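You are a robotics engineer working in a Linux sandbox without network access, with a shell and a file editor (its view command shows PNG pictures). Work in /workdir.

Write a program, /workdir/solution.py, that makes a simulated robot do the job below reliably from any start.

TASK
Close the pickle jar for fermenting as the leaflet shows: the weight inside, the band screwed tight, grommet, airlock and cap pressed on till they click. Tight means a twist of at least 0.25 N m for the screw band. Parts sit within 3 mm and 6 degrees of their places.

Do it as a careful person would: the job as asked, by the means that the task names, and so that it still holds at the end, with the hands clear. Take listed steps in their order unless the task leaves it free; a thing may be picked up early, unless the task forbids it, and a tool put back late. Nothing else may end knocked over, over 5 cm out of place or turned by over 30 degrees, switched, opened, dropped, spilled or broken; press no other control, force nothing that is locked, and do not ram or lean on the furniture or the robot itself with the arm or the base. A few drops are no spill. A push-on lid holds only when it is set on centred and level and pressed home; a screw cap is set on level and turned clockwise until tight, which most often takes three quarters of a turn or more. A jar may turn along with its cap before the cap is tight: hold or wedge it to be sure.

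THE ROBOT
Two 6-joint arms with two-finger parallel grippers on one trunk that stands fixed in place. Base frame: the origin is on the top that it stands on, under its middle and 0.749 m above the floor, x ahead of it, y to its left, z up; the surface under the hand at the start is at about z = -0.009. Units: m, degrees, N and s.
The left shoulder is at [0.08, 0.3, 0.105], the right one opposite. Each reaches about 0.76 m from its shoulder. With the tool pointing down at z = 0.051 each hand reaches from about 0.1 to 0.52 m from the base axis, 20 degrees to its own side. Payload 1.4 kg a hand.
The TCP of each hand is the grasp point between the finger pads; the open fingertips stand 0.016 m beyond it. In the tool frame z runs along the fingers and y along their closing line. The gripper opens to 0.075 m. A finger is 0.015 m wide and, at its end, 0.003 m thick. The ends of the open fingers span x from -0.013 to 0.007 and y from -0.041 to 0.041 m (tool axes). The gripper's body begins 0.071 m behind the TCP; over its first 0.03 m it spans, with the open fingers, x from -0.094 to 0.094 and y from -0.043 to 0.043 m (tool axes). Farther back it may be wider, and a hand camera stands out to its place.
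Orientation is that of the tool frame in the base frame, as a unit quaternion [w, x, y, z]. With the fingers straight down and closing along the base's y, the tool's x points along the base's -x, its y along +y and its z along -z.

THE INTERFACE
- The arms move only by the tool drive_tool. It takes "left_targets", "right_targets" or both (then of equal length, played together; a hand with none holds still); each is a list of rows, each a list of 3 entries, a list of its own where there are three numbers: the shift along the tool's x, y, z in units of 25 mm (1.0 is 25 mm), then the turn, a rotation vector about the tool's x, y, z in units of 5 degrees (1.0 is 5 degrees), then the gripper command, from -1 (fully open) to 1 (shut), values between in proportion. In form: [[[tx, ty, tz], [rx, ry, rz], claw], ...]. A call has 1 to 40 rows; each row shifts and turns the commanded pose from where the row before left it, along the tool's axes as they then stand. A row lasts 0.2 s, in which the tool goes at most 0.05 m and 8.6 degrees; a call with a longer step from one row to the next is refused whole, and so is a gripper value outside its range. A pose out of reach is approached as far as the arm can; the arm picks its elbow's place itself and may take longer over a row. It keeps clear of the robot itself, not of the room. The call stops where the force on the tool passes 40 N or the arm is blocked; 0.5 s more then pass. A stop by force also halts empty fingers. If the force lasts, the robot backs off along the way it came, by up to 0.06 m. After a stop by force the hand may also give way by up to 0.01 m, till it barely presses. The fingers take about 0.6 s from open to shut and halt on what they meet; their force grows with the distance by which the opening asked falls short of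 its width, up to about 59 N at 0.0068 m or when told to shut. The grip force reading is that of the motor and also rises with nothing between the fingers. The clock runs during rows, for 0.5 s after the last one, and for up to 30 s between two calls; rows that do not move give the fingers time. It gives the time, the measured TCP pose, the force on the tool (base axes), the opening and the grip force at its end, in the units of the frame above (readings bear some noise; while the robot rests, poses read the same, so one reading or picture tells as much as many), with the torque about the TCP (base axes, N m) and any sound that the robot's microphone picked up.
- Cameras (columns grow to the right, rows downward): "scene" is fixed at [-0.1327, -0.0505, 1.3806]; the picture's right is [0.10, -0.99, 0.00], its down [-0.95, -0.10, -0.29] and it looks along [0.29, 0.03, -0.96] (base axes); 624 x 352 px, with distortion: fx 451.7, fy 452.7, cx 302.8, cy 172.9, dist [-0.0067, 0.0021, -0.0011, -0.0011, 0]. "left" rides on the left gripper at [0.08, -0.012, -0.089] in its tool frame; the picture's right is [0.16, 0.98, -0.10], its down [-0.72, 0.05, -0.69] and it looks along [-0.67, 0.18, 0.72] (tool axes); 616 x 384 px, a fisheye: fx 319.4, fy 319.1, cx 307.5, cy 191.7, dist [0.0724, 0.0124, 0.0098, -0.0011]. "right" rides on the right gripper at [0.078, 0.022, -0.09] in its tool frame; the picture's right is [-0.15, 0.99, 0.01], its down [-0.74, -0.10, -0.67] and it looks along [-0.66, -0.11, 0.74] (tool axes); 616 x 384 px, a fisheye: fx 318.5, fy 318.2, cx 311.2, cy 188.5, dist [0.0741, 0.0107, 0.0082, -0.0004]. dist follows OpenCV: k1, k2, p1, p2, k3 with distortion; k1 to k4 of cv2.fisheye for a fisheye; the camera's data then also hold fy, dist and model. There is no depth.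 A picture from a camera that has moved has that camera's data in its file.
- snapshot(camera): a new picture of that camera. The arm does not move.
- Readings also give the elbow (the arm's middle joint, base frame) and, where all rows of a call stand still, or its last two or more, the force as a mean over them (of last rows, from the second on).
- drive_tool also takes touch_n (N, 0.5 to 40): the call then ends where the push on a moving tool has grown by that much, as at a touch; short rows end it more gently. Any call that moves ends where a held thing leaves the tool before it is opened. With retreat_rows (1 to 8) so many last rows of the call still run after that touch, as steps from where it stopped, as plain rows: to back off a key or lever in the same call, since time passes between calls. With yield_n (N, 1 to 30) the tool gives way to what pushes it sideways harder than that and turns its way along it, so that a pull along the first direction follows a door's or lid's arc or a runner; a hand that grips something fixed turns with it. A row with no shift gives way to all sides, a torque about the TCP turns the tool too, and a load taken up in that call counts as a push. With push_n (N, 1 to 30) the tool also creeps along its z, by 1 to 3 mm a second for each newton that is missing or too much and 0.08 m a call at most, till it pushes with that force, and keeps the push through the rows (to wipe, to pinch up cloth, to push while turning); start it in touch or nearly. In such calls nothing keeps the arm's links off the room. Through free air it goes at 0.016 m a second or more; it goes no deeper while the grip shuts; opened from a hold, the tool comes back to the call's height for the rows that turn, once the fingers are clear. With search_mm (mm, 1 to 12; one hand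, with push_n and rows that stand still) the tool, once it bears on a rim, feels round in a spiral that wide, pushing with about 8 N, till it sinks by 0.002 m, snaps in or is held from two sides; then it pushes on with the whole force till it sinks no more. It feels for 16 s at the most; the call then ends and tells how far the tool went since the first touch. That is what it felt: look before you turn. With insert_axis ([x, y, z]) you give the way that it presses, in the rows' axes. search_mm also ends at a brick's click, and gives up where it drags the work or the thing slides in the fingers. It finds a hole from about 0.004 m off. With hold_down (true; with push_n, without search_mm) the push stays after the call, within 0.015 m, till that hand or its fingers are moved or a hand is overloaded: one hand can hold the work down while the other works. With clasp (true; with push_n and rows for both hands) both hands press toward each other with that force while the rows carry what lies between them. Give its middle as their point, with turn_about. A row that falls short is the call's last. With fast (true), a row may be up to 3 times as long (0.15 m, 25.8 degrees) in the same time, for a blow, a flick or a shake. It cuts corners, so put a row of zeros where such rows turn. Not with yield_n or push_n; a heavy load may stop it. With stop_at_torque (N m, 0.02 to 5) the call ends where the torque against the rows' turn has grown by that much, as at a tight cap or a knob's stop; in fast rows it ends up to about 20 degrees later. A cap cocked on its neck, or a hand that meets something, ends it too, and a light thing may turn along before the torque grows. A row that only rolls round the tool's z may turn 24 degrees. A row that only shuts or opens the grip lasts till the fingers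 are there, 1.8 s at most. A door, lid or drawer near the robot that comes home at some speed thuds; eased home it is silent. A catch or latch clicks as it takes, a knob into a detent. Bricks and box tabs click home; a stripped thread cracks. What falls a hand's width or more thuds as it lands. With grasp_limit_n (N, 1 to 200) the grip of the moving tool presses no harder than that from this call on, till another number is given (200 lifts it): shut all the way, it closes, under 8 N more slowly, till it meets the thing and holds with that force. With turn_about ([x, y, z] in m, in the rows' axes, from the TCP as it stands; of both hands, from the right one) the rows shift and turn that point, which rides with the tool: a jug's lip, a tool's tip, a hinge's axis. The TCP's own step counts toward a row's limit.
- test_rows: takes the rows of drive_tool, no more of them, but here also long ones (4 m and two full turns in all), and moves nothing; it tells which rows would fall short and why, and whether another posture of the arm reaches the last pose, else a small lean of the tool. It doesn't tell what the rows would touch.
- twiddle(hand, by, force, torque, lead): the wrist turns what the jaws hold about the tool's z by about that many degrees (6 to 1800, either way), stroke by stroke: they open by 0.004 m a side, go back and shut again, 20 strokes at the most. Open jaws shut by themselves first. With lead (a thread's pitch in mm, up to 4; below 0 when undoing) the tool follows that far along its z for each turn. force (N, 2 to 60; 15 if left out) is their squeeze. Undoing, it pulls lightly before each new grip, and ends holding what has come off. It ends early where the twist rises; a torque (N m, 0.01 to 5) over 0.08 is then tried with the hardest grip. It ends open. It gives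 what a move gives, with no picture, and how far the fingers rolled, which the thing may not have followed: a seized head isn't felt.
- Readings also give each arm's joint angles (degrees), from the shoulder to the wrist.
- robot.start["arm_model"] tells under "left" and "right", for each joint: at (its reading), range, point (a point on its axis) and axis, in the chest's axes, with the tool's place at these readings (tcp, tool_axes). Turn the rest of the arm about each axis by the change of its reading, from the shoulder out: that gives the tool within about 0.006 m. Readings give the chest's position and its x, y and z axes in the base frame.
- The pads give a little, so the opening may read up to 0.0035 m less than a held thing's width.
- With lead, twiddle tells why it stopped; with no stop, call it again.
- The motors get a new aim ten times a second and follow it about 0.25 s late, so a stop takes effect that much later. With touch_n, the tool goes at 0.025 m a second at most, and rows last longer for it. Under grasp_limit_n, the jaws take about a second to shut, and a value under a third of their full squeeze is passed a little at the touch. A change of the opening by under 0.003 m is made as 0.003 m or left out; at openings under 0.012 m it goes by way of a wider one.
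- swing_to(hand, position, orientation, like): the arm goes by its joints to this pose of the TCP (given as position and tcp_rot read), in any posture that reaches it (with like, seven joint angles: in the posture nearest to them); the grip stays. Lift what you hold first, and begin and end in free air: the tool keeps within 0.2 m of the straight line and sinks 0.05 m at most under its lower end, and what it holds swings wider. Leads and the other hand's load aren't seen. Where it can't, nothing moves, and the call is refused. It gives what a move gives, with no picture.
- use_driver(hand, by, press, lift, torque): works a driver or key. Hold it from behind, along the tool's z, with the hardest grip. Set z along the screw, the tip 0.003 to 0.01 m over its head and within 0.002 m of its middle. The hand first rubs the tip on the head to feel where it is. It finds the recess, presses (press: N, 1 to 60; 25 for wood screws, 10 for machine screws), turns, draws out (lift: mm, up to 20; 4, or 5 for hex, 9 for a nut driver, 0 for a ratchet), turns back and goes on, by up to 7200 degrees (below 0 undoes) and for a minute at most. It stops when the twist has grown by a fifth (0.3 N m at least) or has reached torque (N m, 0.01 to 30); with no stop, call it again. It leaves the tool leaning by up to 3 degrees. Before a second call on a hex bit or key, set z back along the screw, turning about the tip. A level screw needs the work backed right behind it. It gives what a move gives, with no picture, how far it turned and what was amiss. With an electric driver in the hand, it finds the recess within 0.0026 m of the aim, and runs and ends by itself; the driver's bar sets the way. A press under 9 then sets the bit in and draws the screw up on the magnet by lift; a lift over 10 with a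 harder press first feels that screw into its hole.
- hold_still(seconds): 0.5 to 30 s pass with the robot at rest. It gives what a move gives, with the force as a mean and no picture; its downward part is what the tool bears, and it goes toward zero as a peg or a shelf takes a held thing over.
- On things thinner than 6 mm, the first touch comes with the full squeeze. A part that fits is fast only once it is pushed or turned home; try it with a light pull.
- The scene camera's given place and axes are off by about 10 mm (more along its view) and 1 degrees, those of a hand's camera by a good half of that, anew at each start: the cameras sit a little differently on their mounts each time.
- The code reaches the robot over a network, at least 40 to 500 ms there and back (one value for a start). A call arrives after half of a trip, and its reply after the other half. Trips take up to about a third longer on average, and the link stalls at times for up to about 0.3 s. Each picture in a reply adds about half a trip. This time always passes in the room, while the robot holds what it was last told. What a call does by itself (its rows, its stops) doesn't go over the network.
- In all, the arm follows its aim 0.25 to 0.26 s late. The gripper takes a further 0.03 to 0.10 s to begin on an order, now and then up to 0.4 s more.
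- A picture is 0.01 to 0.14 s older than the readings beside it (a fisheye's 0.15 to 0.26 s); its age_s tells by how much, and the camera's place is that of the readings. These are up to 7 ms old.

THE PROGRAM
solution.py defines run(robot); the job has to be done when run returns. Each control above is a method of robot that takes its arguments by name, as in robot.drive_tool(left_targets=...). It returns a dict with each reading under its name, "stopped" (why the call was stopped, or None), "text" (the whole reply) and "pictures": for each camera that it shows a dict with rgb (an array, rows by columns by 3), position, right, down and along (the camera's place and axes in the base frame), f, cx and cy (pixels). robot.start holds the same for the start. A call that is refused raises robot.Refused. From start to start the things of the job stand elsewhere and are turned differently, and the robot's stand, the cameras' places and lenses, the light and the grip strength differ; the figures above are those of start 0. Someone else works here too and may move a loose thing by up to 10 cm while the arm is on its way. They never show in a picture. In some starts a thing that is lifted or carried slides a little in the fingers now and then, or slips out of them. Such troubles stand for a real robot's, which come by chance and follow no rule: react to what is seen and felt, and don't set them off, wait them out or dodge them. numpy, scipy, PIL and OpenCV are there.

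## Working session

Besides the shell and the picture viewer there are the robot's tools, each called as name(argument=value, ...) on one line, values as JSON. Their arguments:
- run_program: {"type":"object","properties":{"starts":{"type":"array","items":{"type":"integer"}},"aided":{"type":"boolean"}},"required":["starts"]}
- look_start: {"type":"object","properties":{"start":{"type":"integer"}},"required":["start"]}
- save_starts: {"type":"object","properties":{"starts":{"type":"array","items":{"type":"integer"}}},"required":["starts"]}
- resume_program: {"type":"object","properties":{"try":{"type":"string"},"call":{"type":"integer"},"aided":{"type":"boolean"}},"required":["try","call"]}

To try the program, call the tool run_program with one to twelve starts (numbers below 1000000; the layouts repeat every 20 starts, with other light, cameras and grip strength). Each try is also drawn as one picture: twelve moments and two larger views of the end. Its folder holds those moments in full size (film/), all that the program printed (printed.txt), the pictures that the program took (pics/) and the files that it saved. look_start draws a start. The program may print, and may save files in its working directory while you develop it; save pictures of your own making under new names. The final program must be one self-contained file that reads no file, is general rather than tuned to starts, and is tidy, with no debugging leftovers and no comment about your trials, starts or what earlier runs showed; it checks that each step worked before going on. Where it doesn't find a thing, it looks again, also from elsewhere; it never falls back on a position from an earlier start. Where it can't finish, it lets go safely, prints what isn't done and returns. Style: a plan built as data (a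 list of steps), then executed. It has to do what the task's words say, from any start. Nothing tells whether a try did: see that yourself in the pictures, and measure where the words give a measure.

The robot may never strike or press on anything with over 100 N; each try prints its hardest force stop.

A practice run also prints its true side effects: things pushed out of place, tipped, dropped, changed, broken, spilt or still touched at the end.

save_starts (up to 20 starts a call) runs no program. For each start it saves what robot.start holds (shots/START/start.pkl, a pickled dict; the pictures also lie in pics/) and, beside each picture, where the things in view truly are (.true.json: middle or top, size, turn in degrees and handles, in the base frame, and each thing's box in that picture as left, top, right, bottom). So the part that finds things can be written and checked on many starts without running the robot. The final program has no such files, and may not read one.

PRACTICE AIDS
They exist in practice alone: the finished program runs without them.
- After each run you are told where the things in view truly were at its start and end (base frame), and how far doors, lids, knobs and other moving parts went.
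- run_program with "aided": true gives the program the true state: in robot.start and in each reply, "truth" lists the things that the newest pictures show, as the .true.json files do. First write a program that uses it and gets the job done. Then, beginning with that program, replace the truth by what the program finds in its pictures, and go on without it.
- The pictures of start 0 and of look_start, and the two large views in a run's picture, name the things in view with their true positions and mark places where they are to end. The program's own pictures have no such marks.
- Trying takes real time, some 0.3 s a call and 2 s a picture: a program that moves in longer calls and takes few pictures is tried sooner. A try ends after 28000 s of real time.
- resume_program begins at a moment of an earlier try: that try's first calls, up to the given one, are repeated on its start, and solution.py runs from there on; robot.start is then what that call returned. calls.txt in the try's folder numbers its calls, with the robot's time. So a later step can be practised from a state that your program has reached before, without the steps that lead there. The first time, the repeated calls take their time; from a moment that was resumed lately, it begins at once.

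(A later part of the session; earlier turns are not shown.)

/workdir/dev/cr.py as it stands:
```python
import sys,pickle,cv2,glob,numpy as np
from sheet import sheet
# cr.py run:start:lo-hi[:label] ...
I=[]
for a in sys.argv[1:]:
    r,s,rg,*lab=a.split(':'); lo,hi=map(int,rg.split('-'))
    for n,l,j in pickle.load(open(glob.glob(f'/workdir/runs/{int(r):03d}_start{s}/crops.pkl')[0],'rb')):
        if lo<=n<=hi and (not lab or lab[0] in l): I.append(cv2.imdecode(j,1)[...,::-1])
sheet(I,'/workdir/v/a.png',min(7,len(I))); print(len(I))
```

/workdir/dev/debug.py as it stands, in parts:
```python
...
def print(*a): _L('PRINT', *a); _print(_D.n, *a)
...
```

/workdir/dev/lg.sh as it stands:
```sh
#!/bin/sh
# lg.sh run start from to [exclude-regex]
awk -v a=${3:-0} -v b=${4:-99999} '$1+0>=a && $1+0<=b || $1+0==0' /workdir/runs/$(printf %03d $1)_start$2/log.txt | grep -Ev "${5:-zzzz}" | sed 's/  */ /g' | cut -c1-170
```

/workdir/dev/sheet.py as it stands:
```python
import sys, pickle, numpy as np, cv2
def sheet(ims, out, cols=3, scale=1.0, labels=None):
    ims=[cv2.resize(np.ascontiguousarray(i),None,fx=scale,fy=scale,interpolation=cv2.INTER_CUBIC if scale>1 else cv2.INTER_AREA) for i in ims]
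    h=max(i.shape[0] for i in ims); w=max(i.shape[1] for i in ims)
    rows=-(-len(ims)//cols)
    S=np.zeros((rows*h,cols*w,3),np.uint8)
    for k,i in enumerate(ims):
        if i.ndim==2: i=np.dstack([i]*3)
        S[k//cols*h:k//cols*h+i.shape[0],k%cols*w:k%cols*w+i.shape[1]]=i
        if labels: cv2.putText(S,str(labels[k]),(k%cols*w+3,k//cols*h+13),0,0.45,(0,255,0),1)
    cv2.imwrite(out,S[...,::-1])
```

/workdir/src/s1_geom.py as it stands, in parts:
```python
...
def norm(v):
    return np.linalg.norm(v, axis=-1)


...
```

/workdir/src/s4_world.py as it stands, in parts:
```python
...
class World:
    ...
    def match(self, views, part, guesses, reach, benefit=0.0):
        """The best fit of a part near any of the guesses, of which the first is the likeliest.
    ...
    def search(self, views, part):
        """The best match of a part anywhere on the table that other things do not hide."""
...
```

run_program(starts=[1,3,8,22,26,31,34,38], aided=true)

```text
start 1: the program ran to its end; ended at 984 s after 492 calls; force stops 0; side effects: none; picture: runs/018_start1/film.png
truly, at the start (base frame, m): pickle jar middle [0.296, 0.099, 0.07], turned 83.0 degrees; glass weight middle [0.449, 0.319, 0.02], turned -75.0 degrees; sealing ring middle [0.273, 0.254, 0.012], turned 104.0 degrees; vented lid middle [0.386, 0.144, 0.013], turned -142.0 degrees; airlock float middle [0.245, -0.146, 0.008], turned 49.0 degrees; screw band middle [0.251, 0.348, 0.018], turned -170.0 degrees; grommet middle [0.183, -0.078, 0.015], turned 115.0 degrees; airlock middle [0.373, 0.004, 0.042], turned -93.0 degrees; airlock cap middle [0.36, -0.094, 0.014], turned 46.0 degrees; pickling board middle [0.328, 0.127, 0.009], turned -93.0 degrees; pickling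 leaflet middle [0.584, -0.095, 0.126], turned -93.0 degrees
truly, at the end (base frame, m): pickle jar middle [0.239, 0.001, 0.07], turned 58.0 degrees; glass weight middle [0.24, 0.001, 0.118], turned -137.0 degrees; vented lid middle [0.239, 0.001, 0.134], turned 177.0 degrees; screw band middle [0.239, 0.001, 0.131], turned -95.0 degrees; grommet middle [0.24, 0.001, 0.139], turned 113.0 degrees; airlock middle [0.24, 0.001, 0.163], turned -100.0 degrees; airlock cap middle [0.24, 0.001, 0.189], turned 59.0 degrees; vinegar cruet middle [0.124, -0.688, 0.065], turned -131.0 degrees; cruet stand middle [0.268, -0.736, 0.008], turned -141.0 degrees
492 The jar is closed.

start 3: the program ran to its end; ended at 999 s after 537 calls; force stops 0; side effects: none; picture: runs/018_start3/film.png
truly, at the start (base frame, m): pickle jar middle [0.212, 0.128, 0.073], turned -126.0 degrees; glass weight middle [0.439, 0.057, 0.022], turned 24.0 degrees; sealing ring middle [0.416, 0.121, 0.015], turned 28.0 degrees; vented lid middle [0.31, -0.096, 0.015], turned -83.0 degrees; airlock float middle [0.409, -0.086, 0.026], turned -55.0 degrees; screw band middle [0.35, 0.158, 0.021], turned -111.0 degrees; grommet middle [0.216, -0.019, 0.018], turned -179.0 degrees; airlock middle [0.347, -0.177, 0.044], turned -95.0 degrees; airlock cap middle [0.29, -0.267, 0.017], turned -90.0 degrees; pickling leaflet middle [0.55, -0.255, 0.128], turned -97.0 degrees; pickling board middle [0.309, -0.053, 0.012], turned -95.0 degrees
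truly, at the end (base frame, m): pickle jar middle [0.291, -0.012, 0.073], turned -132.0 degrees; vented lid middle [0.291, -0.013, 0.136], turned -102.0 degrees; airlock float middle [0.29, -0.011, 0.175], turned -16.0 degrees; screw band middle [0.291, -0.012, 0.133], turned 14.0 degrees; airlock middle [0.291, -0.013, 0.165], turned -65.0 degrees; airlock cap middle [0.29, -0.267, 0.017], turned -90.0 degrees; pickling leaflet middle [0.55, -0.255, 0.128], turned -97.0 degrees; vinegar cruet middle [0.093, -0.796, 0.068], turned -98.0 degrees
450 Setback: the airlock float does not sit in its place.
461 Setback: the airlock float is not where it was.
487 Setback: the airlock float is nowhere to be seen.
512 Setback: the airlock float is nowhere to be seen.
537 Setback: the airlock float is nowhere to be seen.
537 Not done: put the float into the airlock; press the cap on the airlock

start 8: the program ran to its end; ended at 952 s after 550 calls; force stops 0; side effects: none; picture: runs/018_start8/film.png
truly, at the start (base frame, m): pickle jar middle [0.3, -0.174, 0.07], turned -52.0 degrees; glass weight middle [0.466, 0.162, 0.02], turned -67.0 degrees; sealing ring middle [0.358, 0.24, 0.012], turned 13.0 degrees; vented lid middle [0.411, 0.002, 0.013], turned -54.0 degrees; airlock float middle [0.304, -0.085, 0.023], turned -92.0 degrees; screw band middle [0.262, 0.01, 0.018], turned 33.0 degrees; grommet middle [0.28, 0.064, 0.015], turned -178.0 degrees; airlock middle [0.418, -0.059, 0.042], turned -59.0 degrees; airlock cap middle [0.42, -0.111, 0.014], turned 171.0 degrees; pickling board middle [0.347, 0.05, 0.009], turned -80.0 degrees; pickling leaflet middle [0.638, -0.091, 0.126], turned -81.0 degrees; vinegar cruet middle [0.342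, -0.693, 0.065], turned -30.0 degrees
truly, at the end (base frame, m): pickle jar middle [0.348, 0.062, 0.07], turned -51.0 degrees; vented lid middle [0.348, 0.062, 0.134], turned -139.0 degrees; screw band middle [0.348, 0.062, 0.131], turned -169.0 degrees; grommet middle [0.349, 0.062, 0.139], turned 142.0 degrees; airlock middle [0.349, 0.062, 0.163], turned -70.0 degrees; airlock cap middle [0.349, 0.062, 0.19], turned -177.0 degrees; vinegar cruet middle [0.342, -0.693, 0.065], turned -30.0 degrees
550 The jar is closed.

start 22: the program ran to its end; ended at 857 s after 494 calls; force stops 0; side effects: none; picture: runs/018_start22/film.png
truly, at the start (base frame, m): pickle jar middle [0.35, 0.045, 0.072], turned 6.0 degrees; glass weight middle [0.412, 0.244, 0.021], turned 5.0 degrees; sealing ring middle [0.275, 0.289, 0.014], turned 98.0 degrees; vented lid middle [0.394, 0.34, -0.001], turned 57.0 degrees; airlock float middle [0.323, -0.047, 0.025], turned 68.0 degrees; screw band middle [0.512, 0.127, 0.017], turned 115.0 degrees; grommet middle [0.304, -0.195, 0.002], turned -116.0 degrees; airlock middle [0.402, -0.065, 0.043], turned -94.0 degrees; airlock cap middle [0.458, -0.111, 0.016], turned 108.0 degrees; pickling leaflet middle [0.615, -0.16, 0.127], turned -94.0 degrees; pickling board middle [0.36, 0.058, 0.011], turned -94.0 degrees; vinegar cruet middle [0.201, -0.684, 0.067], turned -114.0 degrees
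truly, at the end (base frame, m): pickle jar middle [0.264, 0.013, 0.072], turned -22.0 degrees; glass weight middle [0.264, 0.014, 0.119], turned -59.0 degrees; vented lid middle [0.264, 0.013, 0.135], turned -63.0 degrees; screw band middle [0.264, 0.013, 0.133], turned -111.0 degrees; grommet middle [0.264, 0.013, 0.141], turned -140.0 degrees; airlock middle [0.264, 0.013, 0.164], turned -75.0 degrees; airlock cap middle [0.264, 0.013, 0.191], turned 143.0 degrees; vinegar cruet middle [0.201, -0.684, 0.067], turned -114.0 degrees; cruet stand middle [0.292, -0.774, 0.01], turned -94.0 degrees
494 The jar is closed.

start 26: the program ran to its end; ended at 291 s after 141 calls; force stops 1, the hardest at 99 N; side effects: none; picture: runs/018_start26/film.png
truly, at the start (base frame, m): pickle jar middle [0.4, 0.05, 0.075], turned 164.0 degrees; glass weight middle [0.099, -0.143, 0.024], turned -144.0 degrees; sealing ring middle [0.189, -0.071, 0.017], turned -111.0 degrees; vented lid middle [0.268, 0.043, 0.017], turned 165.0 degrees; airlock float middle [0.196, 0.119, 0.028], turned -134.0 degrees; screw band middle [0.132, 0.073, 0.02], turned -66.0 degrees; grommet middle [0.295, -0.029, 0.02], turned 76.0 degrees; airlock middle [0.24, -0.128, 0.046], turned 89.0 degrees; airlock cap middle [0.287, -0.151, 0.019], turned -118.0 degrees; pickling leaflet middle [0.379, -0.306, 0.13], turned -125.0 degrees; pickling board middle [0.261, 0.0, 0.014], turned -122.0 degrees
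truly, at the end (base frame, m): pickle jar middle [0.4, 0.05, 0.075], turned 164.0 degrees; glass weight middle [0.399, 0.049, 0.122], turned -91.0 degrees; sealing ring middle [0.4, 0.05, 0.136], turned -133.0 degrees; vented lid middle [0.268, 0.043, 0.017], turned 165.0 degrees; airlock float middle [0.196, 0.119, 0.028], turned -134.0 degrees; screw band middle [0.132, 0.073, 0.02], turned -66.0 degrees; grommet middle [0.295, -0.029, 0.02], turned 76.0 degrees; airlock middle [0.237, -0.137, 0.051], turned 104.0 degrees; airlock cap middle [0.287, -0.151, 0.019], turned -118.0 degrees; pickling leaflet middle [0.379, -0.306, 0.13], turned -125.0 degrees
123 Setback: the arm was stopped on its way.
126 Setback: the arm was stopped on its way.
129 Setback: the arm was stopped on its way.
132 Setback: the arm was stopped on its way.
135 Setback: the arm was stopped on its way.
141 Not done: lay the sealing ring on the rim; lay the lid on the ring; screw the band tight; press the grommet into the lid; press the airlock into the grommet; put the float into the airlock; press the cap on the airlock

start 31: the program ran to its end; ended at 915 s after 496 calls; force stops 0; side effects: none; picture: runs/018_start31/film.png
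truly, at the start (base frame, m): pickle jar middle [0.226, -0.187, 0.067], turned 154.0 degrees; glass weight middle [0.143, 0.023, 0.025], turned 96.0 degrees; sealing ring middle [0.392, 0.309, 0.017], turned -86.0 degrees; vented lid middle [0.374, 0.095, 0.018], turned 106.0 degrees; airlock float middle [0.217, 0.22, 0.028], turned 119.0 degrees; screw band middle [0.379, 0.228, 0.023], turned 97.0 degrees; grommet middle [0.226, -0.03, 0.02], turned 70.0 degrees; airlock middle [0.317, -0.023, 0.047], turned -91.0 degrees; airlock cap middle [0.357, -0.069, 0.019], turned 103.0 degrees; pickling leaflet middle [0.525, -0.111, 0.131], turned -93.0 degrees; pickling board middle [0.268, 0.098, 0.014], turned -91.0 degrees
truly, at the end (base frame, m): pickle jar middle [0.236, 0.031, 0.075], turned -165.0 degrees; glass weight middle [0.235, 0.029, 0.123], turned 171.0 degrees; vented lid middle [0.236, 0.03, 0.139], turned 87.0 degrees; airlock float middle [0.217, 0.22, 0.028], turned 119.0 degrees; screw band middle [0.236, 0.031, 0.136], turned -141.0 degrees; grommet middle [0.217, -0.015, 0.024], turned 40.0 degrees; airlock middle [0.317, -0.023, 0.047], turned -91.0 degrees; airlock cap middle [0.357, -0.069, 0.019], turned 103.0 degrees; vinegar cruet middle [0.034, -0.639, 0.07], turned -48.0 degrees; cruet stand middle [0.204, -0.695, 0.013], turned -112.0 degrees
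394 Setback: the fingers did not close on the grommet.
421 Setback: the grommet is nowhere to be seen.
446 Setback: the grommet is nowhere to be seen.
471 Setback: the grommet is nowhere to be seen.
496 Setback: the grommet is nowhere to be seen.
496 Not done: press the grommet into the lid; press the airlock into the grommet; put the float into the airlock; press the cap on the airlock

start 34: the program ran to its end; ended at 1095 s after 554 calls; force stops 0; side effects: none; picture: runs/018_start34/film.png
truly, at the start (base frame, m): pickle jar middle [0.28, 0.072, 0.069], turned 22.0 degrees; glass weight middle [0.278, -0.092, 0.019], turned -42.0 degrees; sealing ring middle [0.432, 0.167, 0.011], turned 12.0 degrees; vented lid middle [0.414, 0.084, 0.012], turned -59.0 degrees; airlock float middle [0.266, -0.21, 0.022], turned -90.0 degrees; screw band middle [0.199, 0.041, 0.017], turned -172.0 degrees; grommet middle [0.164, -0.115, 0.014], turned 41.0 degrees; airlock middle [0.348, -0.124, 0.041], turned -174.0 degrees; airlock cap middle [0.419, -0.194, 0.013], turned -157.0 degrees; pickling leaflet middle [0.59, -0.221, 0.125], turned -87.0 degrees; pickling board middle [0.302, -0.002, 0.008], turned -92.0 degrees
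truly, at the end (base frame, m): pickle jar middle [0.288, 0.005, 0.069], turned 3.0 degrees; vented lid middle [0.288, 0.006, 0.133], turned -93.0 degrees; airlock float middle [0.286, 0.005, 0.171], turned -43.0 degrees; screw band middle [0.288, 0.005, 0.13], turned -24.0 degrees; airlock middle [0.288, 0.006, 0.162], turned -149.0 degrees; airlock cap middle [0.419, -0.194, 0.013], turned -157.0 degrees; rack upright middle [0.212, 0.76, 0.064], turned -87.0 degrees; rack upright middle [0.276, 0.764, 0.064], turned -87.0 degrees; end cap middle [0.137, 0.757, 0.003], turned -87.0 degrees; rack upright middle [0.209, 0.82, 0.064], turned -87.0 degrees; rack upright middle [0.273, 0.824, 0.064], turned -87.0 degrees
465 Setback: the airlock float does not sit in its place.
476 Setback: the fingers did not close on the airlock float.
504 Setback: the airlock float is nowhere to be seen.
529 Setback: the airlock float is nowhere to be seen.
554 Setback: the airlock float is nowhere to be seen.
554 Not done: put the float into the airlock; press the cap on the airlock

start 38: the program ran to its end; ended at 875 s after 537 calls; force stops 0; side effects: none; picture: runs/018_start38/film.png
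truly, at the start (base frame, m): pickle jar middle [0.446, 0.125, 0.075], turned -87.0 degrees; glass weight middle [0.275, 0.292, 0.024], turned -139.0 degrees; sealing ring middle [0.281, 0.023, 0.017], turned 162.0 degrees; vented lid middle [0.385, 0.015, 0.017], turned 160.0 degrees; airlock float middle [0.439, 0.05, 0.028], turned 122.0 degrees; screw band middle [0.363, 0.288, 0.023], turned 97.0 degrees; grommet middle [0.272, 0.09, 0.02], turned -118.0 degrees; airlock middle [0.384, -0.061, 0.046], turned -93.0 degrees; airlock cap middle [0.356, -0.172, 0.019], turned -7.0 degrees; pickling leaflet middle [0.588, -0.209, 0.131], turned -96.0 degrees; pickling board middle [0.34, 0.061, 0.014], turned -93.0 degrees
truly, at the end (base frame, m): pickle jar middle [0.267, -0.055, 0.075], turned -137.0 degrees; glass weight middle [0.268, -0.055, 0.122], turned 147.0 degrees; vented lid middle [0.268, -0.054, 0.138], turned 123.0 degrees; screw band middle [0.267, -0.055, 0.136], turned -161.0 degrees; grommet middle [0.268, -0.054, 0.144], turned -127.0 degrees; airlock middle [0.268, -0.054, 0.167], turned -6.0 degrees; airlock cap middle [0.268, -0.054, 0.194], turned 51.0 degrees; vinegar cruet middle [0.122, -0.735, 0.07], turned -97.0 degrees; cruet stand middle [0.229, -0.809, 0.013], turned -97.0 degrees
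537 The jar is closed.
```

```bash
cd /workdir/dev && ./lg.sh 18 26 27 56 'blend|lower \(|sight '; ./lg.sh 18 26 117 130 'blend|lower \(|sight '
```

```text
 0 === look over the table t=0.0
 27 r n29 (214 -456 273) e(-0.9 -1.7 0.6) F(0 -0 -2) Mz0.00 w0.0 
 27 note jar True s0.30 (410 47 72) t0.5 T(400 50 75) t0
 27 note screw band True s0.52 (144 71 19) t25.5 T(132 73 20) t25
 27 note vented lid True s0.64 (280 40 16) t0.3 T(268 43 17) t0
 27 note sealing ring True s0.73 (201 -74 15) t1.8 T(189 -71 17) t0
 27 note airlock cap True s0.60 (298 -154 16) t0.8 T(287 -151 19) t0
 27 note airlock float True s0.52 (207 116 26) t1.2 T(196 119 28) t0
 27 note glass weight True s0.47 (110 -146 21) t0.7 T(99 -143 24) t0
 27 note grommet True s0.61 (306 -32 17) t0.6 T(295 -29 20) t0
 27 note airlock True s0.33 (252 -130 44) t0.2 T(240 -128 46) t0
 27 === stand the jar where both hands reach it t=67.2
 27 === lay the weight into the jar t=67.2
 27 present
 27 take
 27 grip left cost 3.8 q(-81 61 -72 29 -4 9) pitch 22
 27 grip right cost inf q(69 109 -125 10 21 -111) pitch 22
 28 l n39 (111 -124 83) e(0.8 1.1 0.7) F(-1 5 -1) Mz0.03 w33.9 T(99 -143 24) t0
 29 note glass weight True s0.43 (107 -148 22) t1.5 T(99 -143 24) t0
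 29 weigh 10.5 -> (106.6 -148.1 10.5)
 29 grip left cost 4.4 q(-82 60 -71 28 -3 8) pitch 22
 30 l n6 (105 -140 48) e(-1.5 1.1 -0.0) F(-0 5 -1) Mz-0.04 w33.9 T(99 -143 24) t0
 31 l n3 (107 -142 49) e(-1.1 -0.4 0.5) F(-1 5 -1) Mz0.00 w33.9 T(99 -143 24) t0
 32 l n4 (107 -145 42) e(-0.6 0.2 1.1) F(-0 -1 2) Mz0.01 w33.9 T(99 -143 24) t0
 33 l n3 (107 -144 41) e(0.1 -0.1 0.3) F(0 -1 1) Mz0.03 w33.9 T(99 -143 24) t0
 34 l n3 (107 -145 42) e(0.5 -1.0 0.9) F(-1 4 -1) Mz0.01 w33.9 T(99 -143 24) t0
 35 l n3 (107 -144 41) e(0.4 -1.2 0.9) F(0 -1 1) Mz0.00 w33.9 T(99 -143 24) t0
 36 l n2 (106 -144 40) e(-0.1 -0.4 0.1) F(0 -1 1) Mz0.00 w12.9 T(99 -142 25) t0
 37 l n5 (107 -144 52) e(0.4 -1.0 -2.6) F(-0 0 -2) Mz-0.01 w12.9 T(99 -143 35) t0
 38 l n4 (106 -144 68) e(0.2 -0.9 -2.1) F(0 -0 -2) Mz-0.01 w12.9 T(99 -143 51) t0
 39 hold glass weight (0.6 0.1 -0.4) ax(-20.8 0.2)
 40 l n18 (406 48 191) e(-1.4 -1.0 1.2) F(-0 1 -1) Mz-0.03 w12.9 me(-1.5 -1.1 52.3) t0.1 T(0 -1 53) t0
 41 hold glass weight (-0.5 0.2 -1.4) ax(-20.5 0.3)
 41 SEAT glass weight own mid(-0.4 1.5 55.6) t0.4 T(0 -1 53) t0
 42 l n4 (404 47 176) e(-1.8 0.2 -1.6) F(5 -3 2) Mz-0.01 w12.9 me(-1.9 0.2 38.3) t0.4 T(-3 -1 38) t1
 43 r n26 (282 -56 218) e(0.7 -0.6 -1.3) F(2 2 1) Mz0.03 w75.0 T(-3 -1 38) t1
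 43 watch right True q(51 99 -81 19 -3 7) d0.31
 44 l n3 (405 46 170) e(-0.8 0.1 -1.6) F(5 -3 2) Mz0.01 w12.9 me(-0.9 0.1 32.3) t0.4 T(-3 -1 33) t1
 45 l n3 (406 46 172) e(-0.2 -0.5 -1.0) F(-1 1 -2) Mz-0.01 w12.9 me(0.4 -0.6 34.3) t0.1 T(-2 -2 35) t1
 46 hold glass weight (-0.9 0.3 -1.3) ax(-20.2 0.4)
 46 SEAT glass weight own mid(-1.6 -1.1 30.4) t0.4 T(-2 -2 35) t1
 47 SEAT glass weight side mid(-0.5 0.8 35.5) t0.4 T(-2 -2 35) t1
 48 l n3 (410 45 174) e(0.1 -0.9 0.6) F(-6 4 -4) Mz-0.03 w12.9 me(0.9 -1.0 36.0) t0.5 T(2 -3 36) t1
 49 l n3 (409 47 173) e(0.0 0.1 1.0) F(0 -1 1) Mz0.01 w12.9 me(0.1 0.8 34.9) t0.1 T(1 -2 35) t1
 50 l n3 (409 47 173) e(0.1 0.7 1.7) F(-0 -1 1) Mz-0.01 w12.9 me(0.1 0.8 34.9) t0.1 T(1 -2 35) t1
 51 l n3 (408 47 170) e(-0.7 0.7 0.0) F(-3 3 -3) Mz0.03 w12.9 me(-0.8 0.2 32.4) t0.3 T(0 -1 33) t1
 52 hold glass weight (-1.1 0.4 -1.1) ax(-20.2 0.3)
 52 SEAT glass weight own mid(0.9 -1.0 28.7) t0.3 T(0 -1 33) t1
 53 SEAT glass weight side mid(0.8 1.2 35.3) t0.3 T(0 -1 33) t1
 53 PRESENTED glass weight l p20 me(-0.7 -0.0 32.4) T(0 -1 33) t1
 54 l n3 (408 47 165) e(-1.3 0.9 -1.4) F(5 -3 2) Mz0.00 w12.9 me(-0.8 0.2 27.1) t0.3 T(0 -1 27) t1
 55 l n3 (410 46 168) e(-0.1 -0.2 -0.2) F(-5 3 -4) Mz-0.02 w12.9 me(1.0 -1.1 30.0) t0.3 T(1 -2 31) t1
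 56 l n3 (409 47 166) e(-0.2 0.1 -1.6) F(4 -3 2) Mz0.00 w12.9 me(0.2 0.1 27.8) t0.1 T(0 -1 28) t1
 0 === look over the table t=0.0
 117 r n3 (387 58 154) e(0.7 0.6 1.4) F(-3 -4 -2) Mz0.02 w6.6 me(-3.2 -4.1 2.2) t0.9 T(-4 -3 5) t2
 118 r n3 (390 62 151) e(-1.5 -1.7 -0.9) F(1 1 2) Mz-0.04 w6.6 me(0.3 0.3 -0.6) t0.6 T(0 0 1) t1
 118 LOWERED -1.7 T(0 0 1) t1
 118 let_go
 119 r n2 (391 62 150) e(-0.6 -1.5 -2.4) F(1 1 0) Mz-0.01 w15.6 T(0 0 0) t0
 120 r n5 (392 64 164) e(0.1 0.2 -1.2) F(1 1 1) Mz0.02 w15.6 T(0 0 0) t0
 121 r n5 (136 -236 -124) e(4.8 2.5 2.6) F(-3 -3 -2) Mz-0.03 w15.6 T(0 0 0) t0
 121 inspect
 122 ! drive_tool {'left hand out of reach, approached as far as the arm can': 'row 5 (row 5: the arm would meet the other arm; short by 0.009 m and 2.0 degrees)'}
 122 l n10 (339 139 204) e(0.0 0.0 0.0) F(-0 0 0) Mz-0.02 w75.0 T(0 0 0) t0
 123 l n5 (316 181 221) e(0.5 0.0 -1.6) F(1 -1 0) Mz0.08 w75.0 T(0 0 0) t0
 123 PRINT Setback: the arm was stopped on its way.
 123 recover
 123 inspect
 125 ! drive_tool {'left hand out of reach, approached as far as the arm can': 'row 3 (row 3: the arm would meet the other arm; short by 0.005 m and 1.0 degrees)'}
 125 l n8 (339 139 202) e(0.0 0.0 0.0) F(-2 2 -1) Mz-0.07 w75.0 T(0 0 0) t0
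 126 l n3 (329 165 215) e(3.3 -1.7 0.1) F(2 -1 2) Mz0.04 w75.0 T(0 0 0) t0
 126 PRINT Setback: the arm was stopped on its way.
 126 recover
 126 inspect
 128 ! drive_tool {'left hand out of reach, approached as far as the arm can': 'row 2 (row 2: the arm would meet the other arm; short by 0.007 m and 1.0 degrees)'}
 128 l n7 (340 139 204) e(0.0 0.0 0.0) F(0 1 2) Mz-0.01 w75.0 T(0 0 0) t0
 129 l n1 (339 147 208) e(2.0 -1.3 -0.4) F(-1 0 -2) Mz0.02 w75.0 T(0 0 0) t0
 129 PRINT Setback: the arm was stopped on its way.
 129 recover
 129 inspect
 130 REFUSED swing_to it found no way there; nothing moved
```

View /workdir/runs/018_start26/film.png

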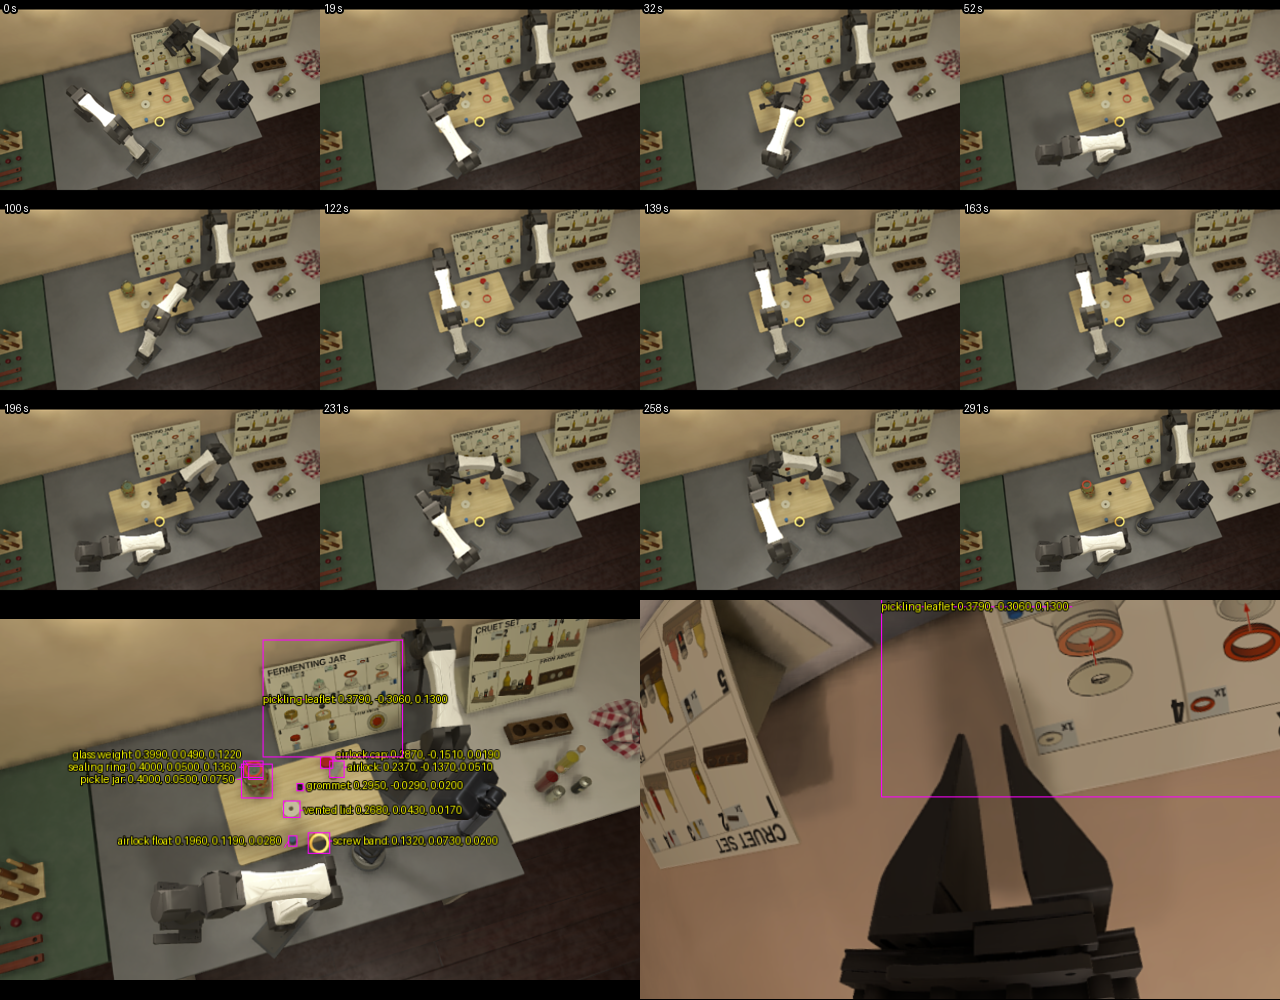

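```bash
cd /workdir/dev && ./lg.sh 18 3 446 450 'blend|lower \('; ./lg.sh 18 34 461 465 'blend|lower \('; ./lg.sh 18 31 330 398 '^ *[0-9]+ +[lr] n[0-9]|blend|lower \(|sight ' ;./lg.sh 18 31 384 395 'blend|lower \(|sight '; grep -h "note grommet" ../runs/018_start31/log.txt | tail -4; grep -h -B8 "INSPECT airlock float" ../runs/018_start{1,8,22,38}/log.txt | grep -E "sight|like|INSP"; python cr.py 18:3:446-450 18:34:461-465 18:31:366-394
```

```text
 0 === look over the table t=0.0
 446 r n5 (286 -4 256) e(1.4 3.7 -4.0) F(-2 -1 -4) Mz-0.07 w30.0 T(-1 1 -0) t0
 446 inspect
 447 r n5 (243 -35 242) e(-1.0 1.0 -4.0) F(2 1 2) Mz0.01 w74.5 T(-1 1 -0) t0
 447 watch right True q(57 89 -64 5 -2 7) d0.19
 448 sight inspect ['r'] r10 s0.18 d(-0.5 -2.3 -3.3) ax(-1.3 -0.3) sd(3.3 2.7 3.1)
 449 l n4 (186 136 275) e(-0.2 1.6 -0.0) F(-0 0 2) Mz0.03 w75.0 T(-1 1 -0) t0
 449 watch left True q(-48 115 -77 -2 -6 8) d0.31
 450 sight inspect ['l'] r10 s0.12 d(6.4 3.5 2.3) ax(0.4 -0.9) sd(4.8 5.7 3.5)
 450 INSPECT airlock float False me(-0.1 0.4 13.9) t0.0 T(-1 1 -0) t0
 450 PRINT Setback: the airlock float does not sit in its place.
 450 recover
 450 inspect
 0 === look over the table t=0.0
 461 r n5 (270 -6 256) e(-0.0 -0.8 1.3) F(-3 -2 -3) Mz0.01 w30.3 T(-2 0 0) t0
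 461 inspect
 462 r n4 (252 -30 234) e(-0.3 -1.4 -0.7) F(1 3 2) Mz-0.05 w74.8 T(-2 0 0) t0
 462 watch right True q(53 88 -65 7 6 -3) d0.19
 463 sight inspect ['r'] r10 s0.36 d(-0.0 -0.7 -0.8) ax(2.7 4.5) sd(2.6 3.2 2.9)
 463 like 0.11
 464 l n3 (176 146 283) e(-0.2 2.8 1.7) F(-0 -2 2) Mz0.02 w74.8 T(-2 0 0) t0
 464 watch left True q(-48 117 -75 -4 -8 8) d0.31
 465 sight inspect ['l'] r10 s0.13 d(2.9 -0.2 4.6) ax(1.0 -0.1) sd(4.5 5.8 3.8)
 465 INSPECT airlock float False me(-1.2 0.0 -0.4) t5.2 T(-2 0 0) t0
 465 PRINT Setback: the airlock float does not sit in its place.
 465 recover
 465 inspect
 0 === look over the table t=0.0
 337 twist
 346 twist
 356 twist
 361 ! drive_tool {'stopped': 'stopped in row 7 (left hand): the torque grew by the amount asked; the commanded pose is now the measured one'}
 366 twist
 372 let_go
 380 inspect
 382 watch left True q(-59 93 -76 0 2 -12) d0.19
 383 like 0.84
 384 watch right True q(48 118 -91 3 15 -22) d0.31
 385 like 0.76
 385 INSPECT screw band True me(0.0 0.4 0.9) t0.3 T(0 0 1) t0 y-141/-165
 385 === press the grommet into the lid t=658.2
 385 present
 385 take
 385 grip left cost inf q(-64 67 -81 11 -12 110) pitch 10
 385 grip right cost 8.5 q(52 98 -124 60 13 -19) pitch 38
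 388 note grommet True s0.39 (219 -15 24) t50.9 T(214 -17 24) t90
 388 grip right cost inf q(49 108 -146 80 7 109) pitch 14
 388 rearrange
 388 take
 388 grip left cost 5.5 q(-75 46 -55 -6 19 11) pitch 30
 388 grip right cost 1.7 q(50 105 -137 79 19 -2) pitch 0
 390 note grommet True s0.36 (221 -12 25) t86.1 T(214 -17 24) t90
 390 grip right cost 8.3 q(57 104 -135 76 6 3) pitch 40
 394 PRINT Setback: the fingers did not close on the grommet.
 394 recover
 396 present
 396 find
 0 === look over the table t=0.0
 384 r n21 (176 -121 228) e(0.4 0.9 1.7) F(-0 -0 1) Mz0.06 w74.8 T(0 0 1) t0 y-141/-165
 384 watch right True q(48 118 -91 3 15 -22) d0.31
 385 like 0.76
 385 INSPECT screw band True me(0.0 0.4 0.9) t0.3 T(0 0 1) t0 y-141/-165
 385 === press the grommet into the lid t=658.2
 385 present
 385 take
 385 grip left cost inf q(-64 67 -81 11 -12 110) pitch 10
 385 grip right cost 8.5 q(52 98 -124 60 13 -19) pitch 38
 386 l n23 (215 465 271) e(-1.6 1.9 -2.1) F(0 -0 -1) Mz0.02 w74.8 T(214 -17 24) t90
 387 r n10 (225 -63 75) e(1.8 -2.0 3.2) F(0 1 1) Mz0.01 w42.1 T(214 -17 24) t90
 388 note grommet True s0.39 (219 -15 24) t50.9 T(214 -17 24) t90
 388 grip right cost inf q(49 108 -146 80 7 109) pitch 14
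 388 rearrange
 388 take
 388 grip left cost 5.5 q(-75 46 -55 -6 19 11) pitch 30
 388 grip right cost 1.7 q(50 105 -137 79 19 -2) pitch 0
 389 r n7 (209 -65 66) e(2.7 -1.0 0.6) F(1 2 1) Mz-0.03 w42.1 T(214 -17 24) t90
 390 note grommet True s0.36 (221 -12 25) t86.1 T(214 -17 24) t90
 390 grip right cost 8.3 q(57 104 -135 76 6 3) pitch 40
 391 r n6 (210 -34 39) e(-0.4 -2.1 0.3) F(-1 -2 -0) Mz0.02 w42.1 T(214 -17 24) t90
 392 r n3 (212 -32 40) e(0.8 -2.0 1.1) F(-2 -2 -1) Mz0.04 w42.1 T(214 -17 24) t90
 393 r n4 (213 -26 34) e(-0.2 -1.4 1.0) F(-1 -2 1) Mz0.05 w42.1 T(214 -17 24) t90
 394 r n2 (213 -26 35) e(-0.1 -1.1 1.4) F(0 -1 1) Mz0.04 w6.5 T(217 -14 24) t89
 394 PRINT Setback: the fingers did not close on the grommet.
 394 recover
 395 r n2 (215 -26 35) e(1.1 -1.2 1.5) F(-0 -1 1) Mz-0.02 w18.6 T(217 -15 24) t90
 474    note grommet False s0.25 (-79 396 11) t90.3 T(217 -15 24) t90
 485    note grommet False s0.25 (-79 396 11) t90.3 T(217 -15 24) t90
 496    note grommet False s0.03 (539 -345 9) t93.1 T(217 -15 24) t90
 496    note grommet False s0.03 (539 -345 9) t93.1 T(217 -15 24) t90
 438   sight inspect ['l'] r10 s0.21 d(2.8 1.7 1.3) ax(-0.2 1.6) sd(4.0 5.4 3.2)
 438   like 0.12
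 438  INSPECT airlock float True me(-0.2 1.0 -0.4) t0.1 T(-1 0 -0) t0
 488   like 0.15
 490   sight inspect ['r'] r10 s0.19 d(-0.0 -0.5 1.1) ax(-0.5 -0.5) sd(4.4 5.9 3.5)
 490  INSPECT airlock float True me(0.5 -0.1 -0.4) t1.1 T(1 0 -0) t0
 437   like 0.16
 439   sight inspect ['l'] r10 s0.19 d(1.7 -1.2 5.7) ax(-0.7 1.0) sd(3.9 5.4 3.4)
 439  INSPECT airlock float True me(0.8 -0.5 -0.8) t2.3 T(0 -2 -0) t0
 480   like 0.17
 482   sight inspect ['l'] r10 s0.17 d(-0.1 -0.6 2.5) ax(0.6 -2.1) sd(4.4 5.8 3.7)
 482  INSPECT airlock float True me(0.9 -1.0 -0.5) t4.4 T(1 -1 -0) t0
8
```

View /workdir/v/a.png

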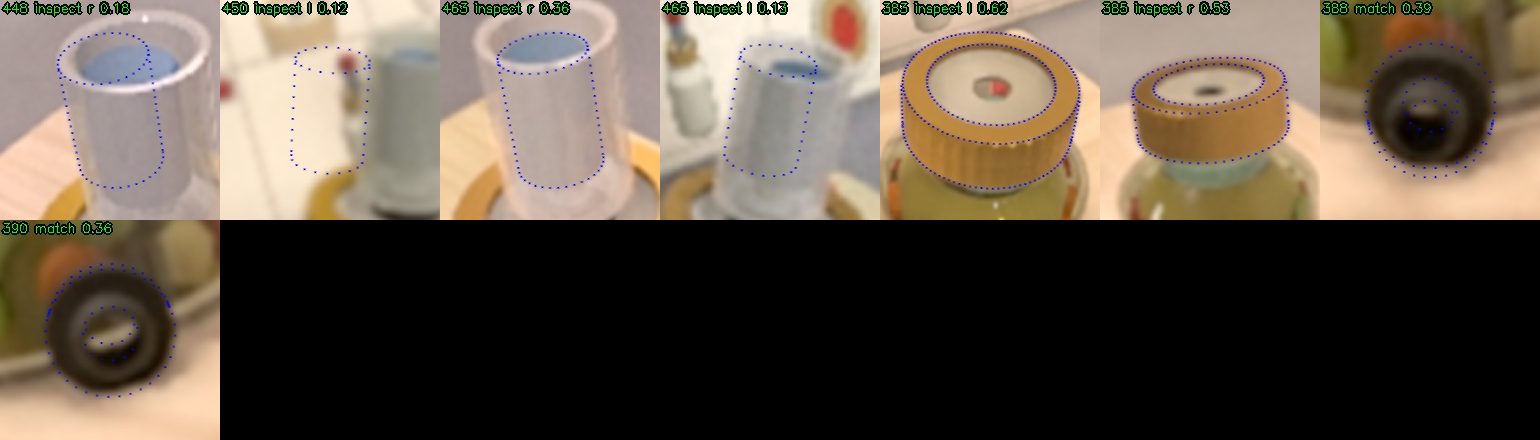

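```bash
cd /workdir/dev && cat > mv.py <<'E'
import pickle,sys,glob,re,numpy as np
# things that moved while no hand was holding them
for d in [x for r in sys.argv[1:] for x in sorted(glob.glob(f'/workdir/runs/{int(r):03d}_start*'))]:
    rec=pickle.load(open(d+'/rec.pkl','rb')); last={}; out=[]
    steps=[(int(l.split()[0]),l) for l in open(d+'/log.txt') if re.match(r' *\d+ +(note|hold) ',l)]
    for i,(n,k,r) in enumerate(rec):
        if isinstance(r,str): continue
        for t in r.get('truth',[]):
            nm=t['name']; c=np.array(t['centre'])*1e3
            if nm in last:
                j,c0,t0=last[nm]; cur=[l for m,l in steps if m<=i][-1:] 
                mine=i>27 and cur and re.search(r'(note|hold) '+nm.replace('pickle ','')+r' (T|F|\()',cur[0])
                if not mine and (np.linalg.norm(c-c0)>(2.5 if c[2]<100 and 'jar' not in nm else 8) or abs(t.get('tilt',0)-t0)>8): out.append(f'{nm.split()[-1]}@{j}-{i} d{(c-c0).round()} t{t0}>{t.get("tilt")}')
            last[nm]=(i,c,t.get('tilt',0))
    if out: print(d.split('/')[-1],*out[:7],sep=' | ')
E
python mv.py 17 18; ./lg.sh 18 31 27 60 'blend|lower \(|sight |note' | cut -c1-120
```

```text
017_start15 | upright@484-484 d[64. -9.  0.] t0>0 | upright@484-485 d[-64.   9.   0.] t0>0 | upright@485-485 d[64. -9.  0.] t0>0 | upright@485-488 d[-64.   9.   0.] t0>0 | upright@488-488 d[64. -9.  0.] t0>0 | upright@488-489 d[-64.   9.   0.] t0>0 | upright@489-489 d[64. -9.  0.] t0>0
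017_start8 | upright@21-24 d[-63. -11.   0.] t0>0 | upright@24-24 d[63. 11.  0.] t0>0 | upright@24-25 d[-63. -11.   0.] t0>0 | upright@25-25 d[63. 11.  0.] t0>0 | upright@25-26 d[-63. -11.   0.] t0>0 | upright@26-26 d[63. 11.  0.] t0>0 | upright@26-27 d[-63. -11.   0.] t0>0
018_start26 | airlock@137-138 d[-4. -3.  2.] t0>11 | airlock@138-139 d[ 1. -6.  3.] t11>21
018_start3 | jar@444-445 d[-4. -5. 12.] t0>1 | weight@444-445 d[-4. -5. 12.] t0>1 | ring@444-445 d[-4. -5. 13.] t0>1 | lid@444-445 d[-4. -4. 12.] t0>1 | band@444-445 d[-4. -4. 13.] t0>1 | grommet@444-445 d[-4. -4. 12.] t0>1 | airlock@444-445 d[-4. -4. 12.] t0>1
018_start31 | grommet@38-39 d[-8. 15.  1.] t0>8 | grommet@116-117 d[1. 2. 0.] t31>50 | weight@158-159 d[ -6. -10.  -2.] t5>0 | grommet@158-159 d[-1.  0.  2.] t56>90 | ring@255-256 d[ 0. -1. -2.] t0>9
018_start34 | upright@2-2 d[64.  4.  0.] t0>0 | upright@2-2 d[-67.  56.   0.] t0>0 | upright@2-2 d[64.  4.  0.] t0>0 | upright@2-3 d[-61. -64.   0.] t0>0 | upright@3-3 d[64.  4.  0.] t0>0 | upright@3-3 d[-67.  56.   0.] t0>0 | upright@3-3 d[64.  4.  0.] t0>0
018_start8 | upright@21-24 d[-63. -11.   0.] t0>0 | upright@24-24 d[63. 11.  0.] t0>0 | upright@24-25 d[-63. -11.   0.] t0>0 | upright@25-25 d[63. 11.  0.] t0>0 | upright@25-26 d[-63. -11.   0.] t0>0 | upright@26-26 d[63. 11.  0.] t0>0 | upright@26-27 d[-63. -11.   0.] t0>0
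 0 === look over the table t=0.0
 27 r n29 (214 -456 273) e(-0.0 -1.1 0.5) F(-1 0 -2) Mz-0.03 w0.0 
 27 === stand the jar where both hands reach it t=61.6
 27 take
 27 grip left cost 5.7 q(-72 43 -24 7 3 -2) pitch 34
 27 grip right cost 2.5 q(24 113 -109 11 7 3) pitch 14
 28 r n16 (220 -211 168) e(-0.1 -1.2 -1.0) F(2 0 2) Mz0.01 w75.1 T(226 -187 67) t12
 29 grip right cost 3.5 q(25 112 -109 13 6 4) pitch 14
 30 r n6 (234 -192 132) e(1.7 1.4 1.5) F(0 -0 2) Mz0.03 w75.1 T(226 -187 67) t12
 31 r n3 (231 -194 131) e(0.5 1.0 1.1) F(2 1 2) Mz0.04 w75.1 T(226 -187 67) t12
 32 r n4 (233 -193 124) e(0.2 0.1 1.5) F(1 -1 2) Mz0.03 w75.1 T(226 -187 67) t12
 33 r n3 (233 -192 123) e(-0.6 0.4 1.5) F(0 -1 1) Mz0.04 w75.1 T(226 -187 67) t12
 34 r n3 (234 -192 121) e(-0.3 0.6 -0.6) F(-2 -1 -2) Mz0.01 w75.1 T(226 -187 67) t12
 35 r n3 (234 -192 124) e(-0.2 0.5 0.1) F(-0 -0 -2) Mz0.04 w75.1 T(226 -187 67) t12
 36 r n2 (236 -190 128) e(1.6 2.2 4.0) F(0 -3 9) Mz0.06 w52.9 T(226 -184 69) t9
 37 r n5 (230 -196 135) e(-3.8 -3.1 -2.6) F(-2 -2 -10) Mz-0.02 w52.9 T(219 -192 74) t7
 38 hold jar (-1.2 0.2 -6.4) ax(-18.4 -0.2)
 38 set_down
 39 r n14 (240 41 143) e(1.3 -6.7 -0.8) F(-0 -2 -3) Mz0.04 w52.9 T(234 27 84) t8
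 40 r n3 (242 44 139) e(3.1 -3.3 1.4) F(3 4 7) Mz0.06 w52.9 T(235 30 81) t10
 41 r n3 (241 45 139) e(4.6 -5.2 2.1) F(3 2 8) Mz0.04 w52.9 T(235 30 81) t10
 42 r n3 (241 45 138) e(6.7 -7.0 2.6) F(3 1 7) Mz0.07 w52.9 T(235 31 81) t9
 43 r n3 (242 45 138) e(9.4 -8.9 2.8) F(1 -1 7) Mz0.04 w52.9 T(236 31 80) t9
 44 r n3 (242 46 138) e(11.5 -10.5 4.3) F(4 -1 12) Mz0.05 w52.9 T(236 31 80) t9
 45 r n3 (242 45 137) e(14.7 -4.9 6.4) F(3 -1 14) Mz0.04 w52.9 T(236 31 80) t9
 46 r n3 (242 45 137) e(15.5 -3.5 8.2) F(2 -3 14) Mz0.05 w52.9 T(236 31 80) t9
 46 LOWERED 7.4 T(236 31 80) t9
 46 let_go
 47 r n3 (242 46 138) e(11.8 -10.1 4.4) F(2 -2 11) Mz0.01 w52.9 T(236 32 80) t9
 48 r n3 (242 46 138) e(12.0 -10.0 3.4) F(1 -3 9) Mz0.04 w52.9 T(236 32 80) t9
 49 r n3 (242 46 138) e(12.1 -9.9 3.4) F(1 -3 8) Mz0.02 w52.9 T(236 32 80) t9
 50 r n3 (242 46 138) e(12.1 -9.8 3.4) F(1 -3 8) Mz0.00 w52.9 T(236 32 80) t9
 51 r n3 (242 46 138) e(12.1 -9.7 3.4) F(1 -3 8) Mz0.05 w52.9 T(236 32 80) t9
 52 r n2 (241 49 138) e(10.4 -6.7 3.3) F(1 -3 8) Mz-0.02 w62.9 T(238 33 81) t10
 53 r n5 (233 55 152) e(3.1 -1.4 0.7) F(-1 -4 -3) Mz0.03 w62.9 T(232 36 81) t11
 54 r n5 (229 47 177) e(3.1 -1.0 -2.3) F(-0 -0 -2) Mz0.02 w62.9 T(235 35 81) t11
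 54 === lay the weight into the jar t=127.2
 54 present
 54 take
 54 grip left cost 6.6 q(-80 96 -116 40 21 -44) pitch 30
 54 grip right cost 5.4 q(80 74 -89 13 -25 95) pitch 26
 55 r n18 (127 31 81) e(0.5 1.5 -1.7) F(-0 -3 -0) Mz0.07 w33.8 T(143 23 25) t0
 56 weigh 12.0 -> (150.6 24.2 10.6)
 56 grip right cost 6.3 q(80 73 -89 12 -25 95) pitch 26
 57 r n6 (142 26 48) e(-0.1 -0.7 0.2) F(-1 -0 1) Mz-0.07 w33.8 T(143 23 25) t0
 58 r n4 (146 25 42) e(-0.1 -0.1 0.7) F(-0 0 1) Mz-0.05 w33.8 T(143 23 25) t0
 59 r n2 (147 25 40) e(0.7 -0.7 -1.1) F(-0 -0 0) Mz-0.02 w13.0 T(143 22 25) t0
 60 r n5 (146 25 53) e(-0.2 -0.5 -2.0) F(-0 0 -2) Mz-0.02 w13.0 T(143 22 37) t0
```

```bash
cd /workdir/dev && sed -i "s/            if nm in last:/            if nm in last and not re.search('rack|end cap|cruet',nm):/" mv.py; grep -h "jar" ../runs/018_start31/log.txt | head -8 | cut -c1-150;  grep -h "sight check_hold.*r42" ../runs/01[78]_start*/log.txt; grep -h "hold jar" -A2 ../runs/01[78]_start*/log.txt | grep -v set_down | cut -c1-120; python cr.py 18:31:28-38 18:3:28-36 18:8:28-38 18:22:28-38 18:38:28-38
```

```text
  27  note jar True s0.35 (232 -189 65) t8.1 T(226 -187 67) t12
  27 === stand the jar where both hands reach it t=61.6
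  29   note jar True s0.27 (237 -182 62) t8.5 T(226 -187 67) t12
  38   hold jar (-1.2 0.2 -6.4) ax(-18.4 -0.2)
  54 === lay the weight into the jar t=127.2
 496 END t=914.8 cpu=84 jar:(236 31 75) t0 band:(0 0 1) t0 y-141/-165 lid:(0 -1 1) t0 ring:(-1 -1 0) t0 cap:(357 -69 19) t0 floa:(217 220 28) t0 weig:
  35   sight check_hold ['l'] r42 s0.30 d(1.5 0.1 1.8) ax(0.1 0.1) sd(0.5 0.3 1.1)
  35   sight check_hold ['r'] r42 s0.30 d(0.0 -0.1 0.2) ax(0.1 -0.4) sd(0.6 0.3 1.2)
  34   sight check_hold ['l'] r42 s0.33 d(-0.1 0.4 0.9) ax(-0.1 -0.3) sd(0.5 0.4 1.2)
  35   sight check_hold ['r'] r42 s0.32 d(2.2 -1.3 2.2) ax(0.5 0.3) sd(0.5 0.2 1.1)
  35   sight check_hold ['l'] r42 s0.34 d(0.7 0.2 2.9) ax(0.6 -0.2) sd(0.5 0.3 1.1)
  35   sight check_hold ['l'] r42 s0.39 d(1.8 0.4 1.1) ax(-0.1 -0.5) sd(0.4 0.3 1.1)
  36   sight check_hold ['l'] r42 s0.43 d(-0.8 1.1 2.6) ax(0.6 -0.0) sd(0.5 0.4 1.2)
  38   sight check_hold ['r'] r42 s0.39 d(-1.1 -1.0 7.2) ax(4.6 -5.7) sd(0.6 0.2 1.1)
  34   sight check_hold ['l'] r42 s0.44 d(0.2 0.3 5.6) ax(0.4 -0.4) sd(0.5 0.3 1.2)
  38   sight check_hold ['l'] r42 s0.27 d(1.3 1.2 3.8) ax(0.8 -0.1) sd(0.6 0.2 1.1)
  38   sight check_hold ['r'] r42 s0.23 d(-0.0 -0.3 0.1) ax(1.2 0.0) sd(0.6 0.3 1.1)
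  35   hold jar (-1.4 1.0 -0.5) ax(-9.7 -0.1)
  36   l n7 (248 1 144) e(0.3 -1.3 -1.4) F(-4 4 -10) Mz0.00 w53.5  T(238 1 79) t0
--
  35   hold jar (-0.3 -0.1 -0.6) ax(-9.4 -0.3)
  36   r n9 (289 -1 140) e(0.0 0.8 -4.5) F(-4 -4 -10) Mz-0.01 w53.7  T(285 -2 79) t1
--
  34   hold jar (0.6 0.1 0.3) ax(-10.0 -0.2)
  35   l n9 (292 0 148) e(2.6 -0.9 -2.5) F(-3 5 -10) Mz-0.07 w53.2  T(296 4 81) t0
--
  35   hold jar (-1.8 -2.3 -0.7) ax(-10.0 0.0)
  36   r n19 (146 -4 130) e(-1.3 -1.6 -2.7) F(0 -0 -6) Mz0.03 w53.5  T(151 -3 65) t0
--
  35   hold jar (-0.7 0.6 -2.9) ax(-10.3 0.1)
  36   l n7 (248 1 141) e(-0.1 -0.5 -1.3) F(-3 2 -9) Mz0.01 w53.5  T(239 0 78) t0
--
  35   hold jar (-1.0 1.3 -0.2) ax(-9.9 -0.3)
  36   l n6 (268 12 142) e(0.5 -0.1 -3.7) F(3 -5 -5) Mz0.01 w52.8  T(267 13 80) t1
--
  36   hold jar (1.2 0.3 -0.7) ax(-10.4 0.5)
  37   l n9 (289 1 146) e(0.1 0.3 -3.7) F(-3 4 -10) Mz-0.04 w52.8  T(295 4 78) t2
--
  38   hold jar (-1.2 0.2 -6.4) ax(-18.4 -0.2)
  39   r n14 (240 41 143) e(1.3 -6.7 -0.8) F(-0 -2 -3) Mz0.04 w52.9  T(234 27 84) t8
--
  34   hold jar (-0.4 0.4 -4.5) ax(-10.3 0.1)
  35   l n5 (279 0 141) e(-0.0 -0.6 -2.9) F(-2 3 -9) Mz0.04 w53.0  T(290 2 76) t0
--
  38   hold jar (-1.4 1.6 -2.9) ax(-16.0 0.1)
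  39   l n26 (265 -55 143) e(-1.5 2.7 -5.3) F(3 -5 -4) Mz0.02 w53.2  T(263 -53 79) t2
--
  38   hold jar (1.1 -0.3 -0.1) ax(-18.0 -0.4)
  39   r n15 (345 55 141) e(-3.7 -3.1 -7.0) F(6 8 -4) Mz0.01 w53.5  T(346 59 73) t2
10
```

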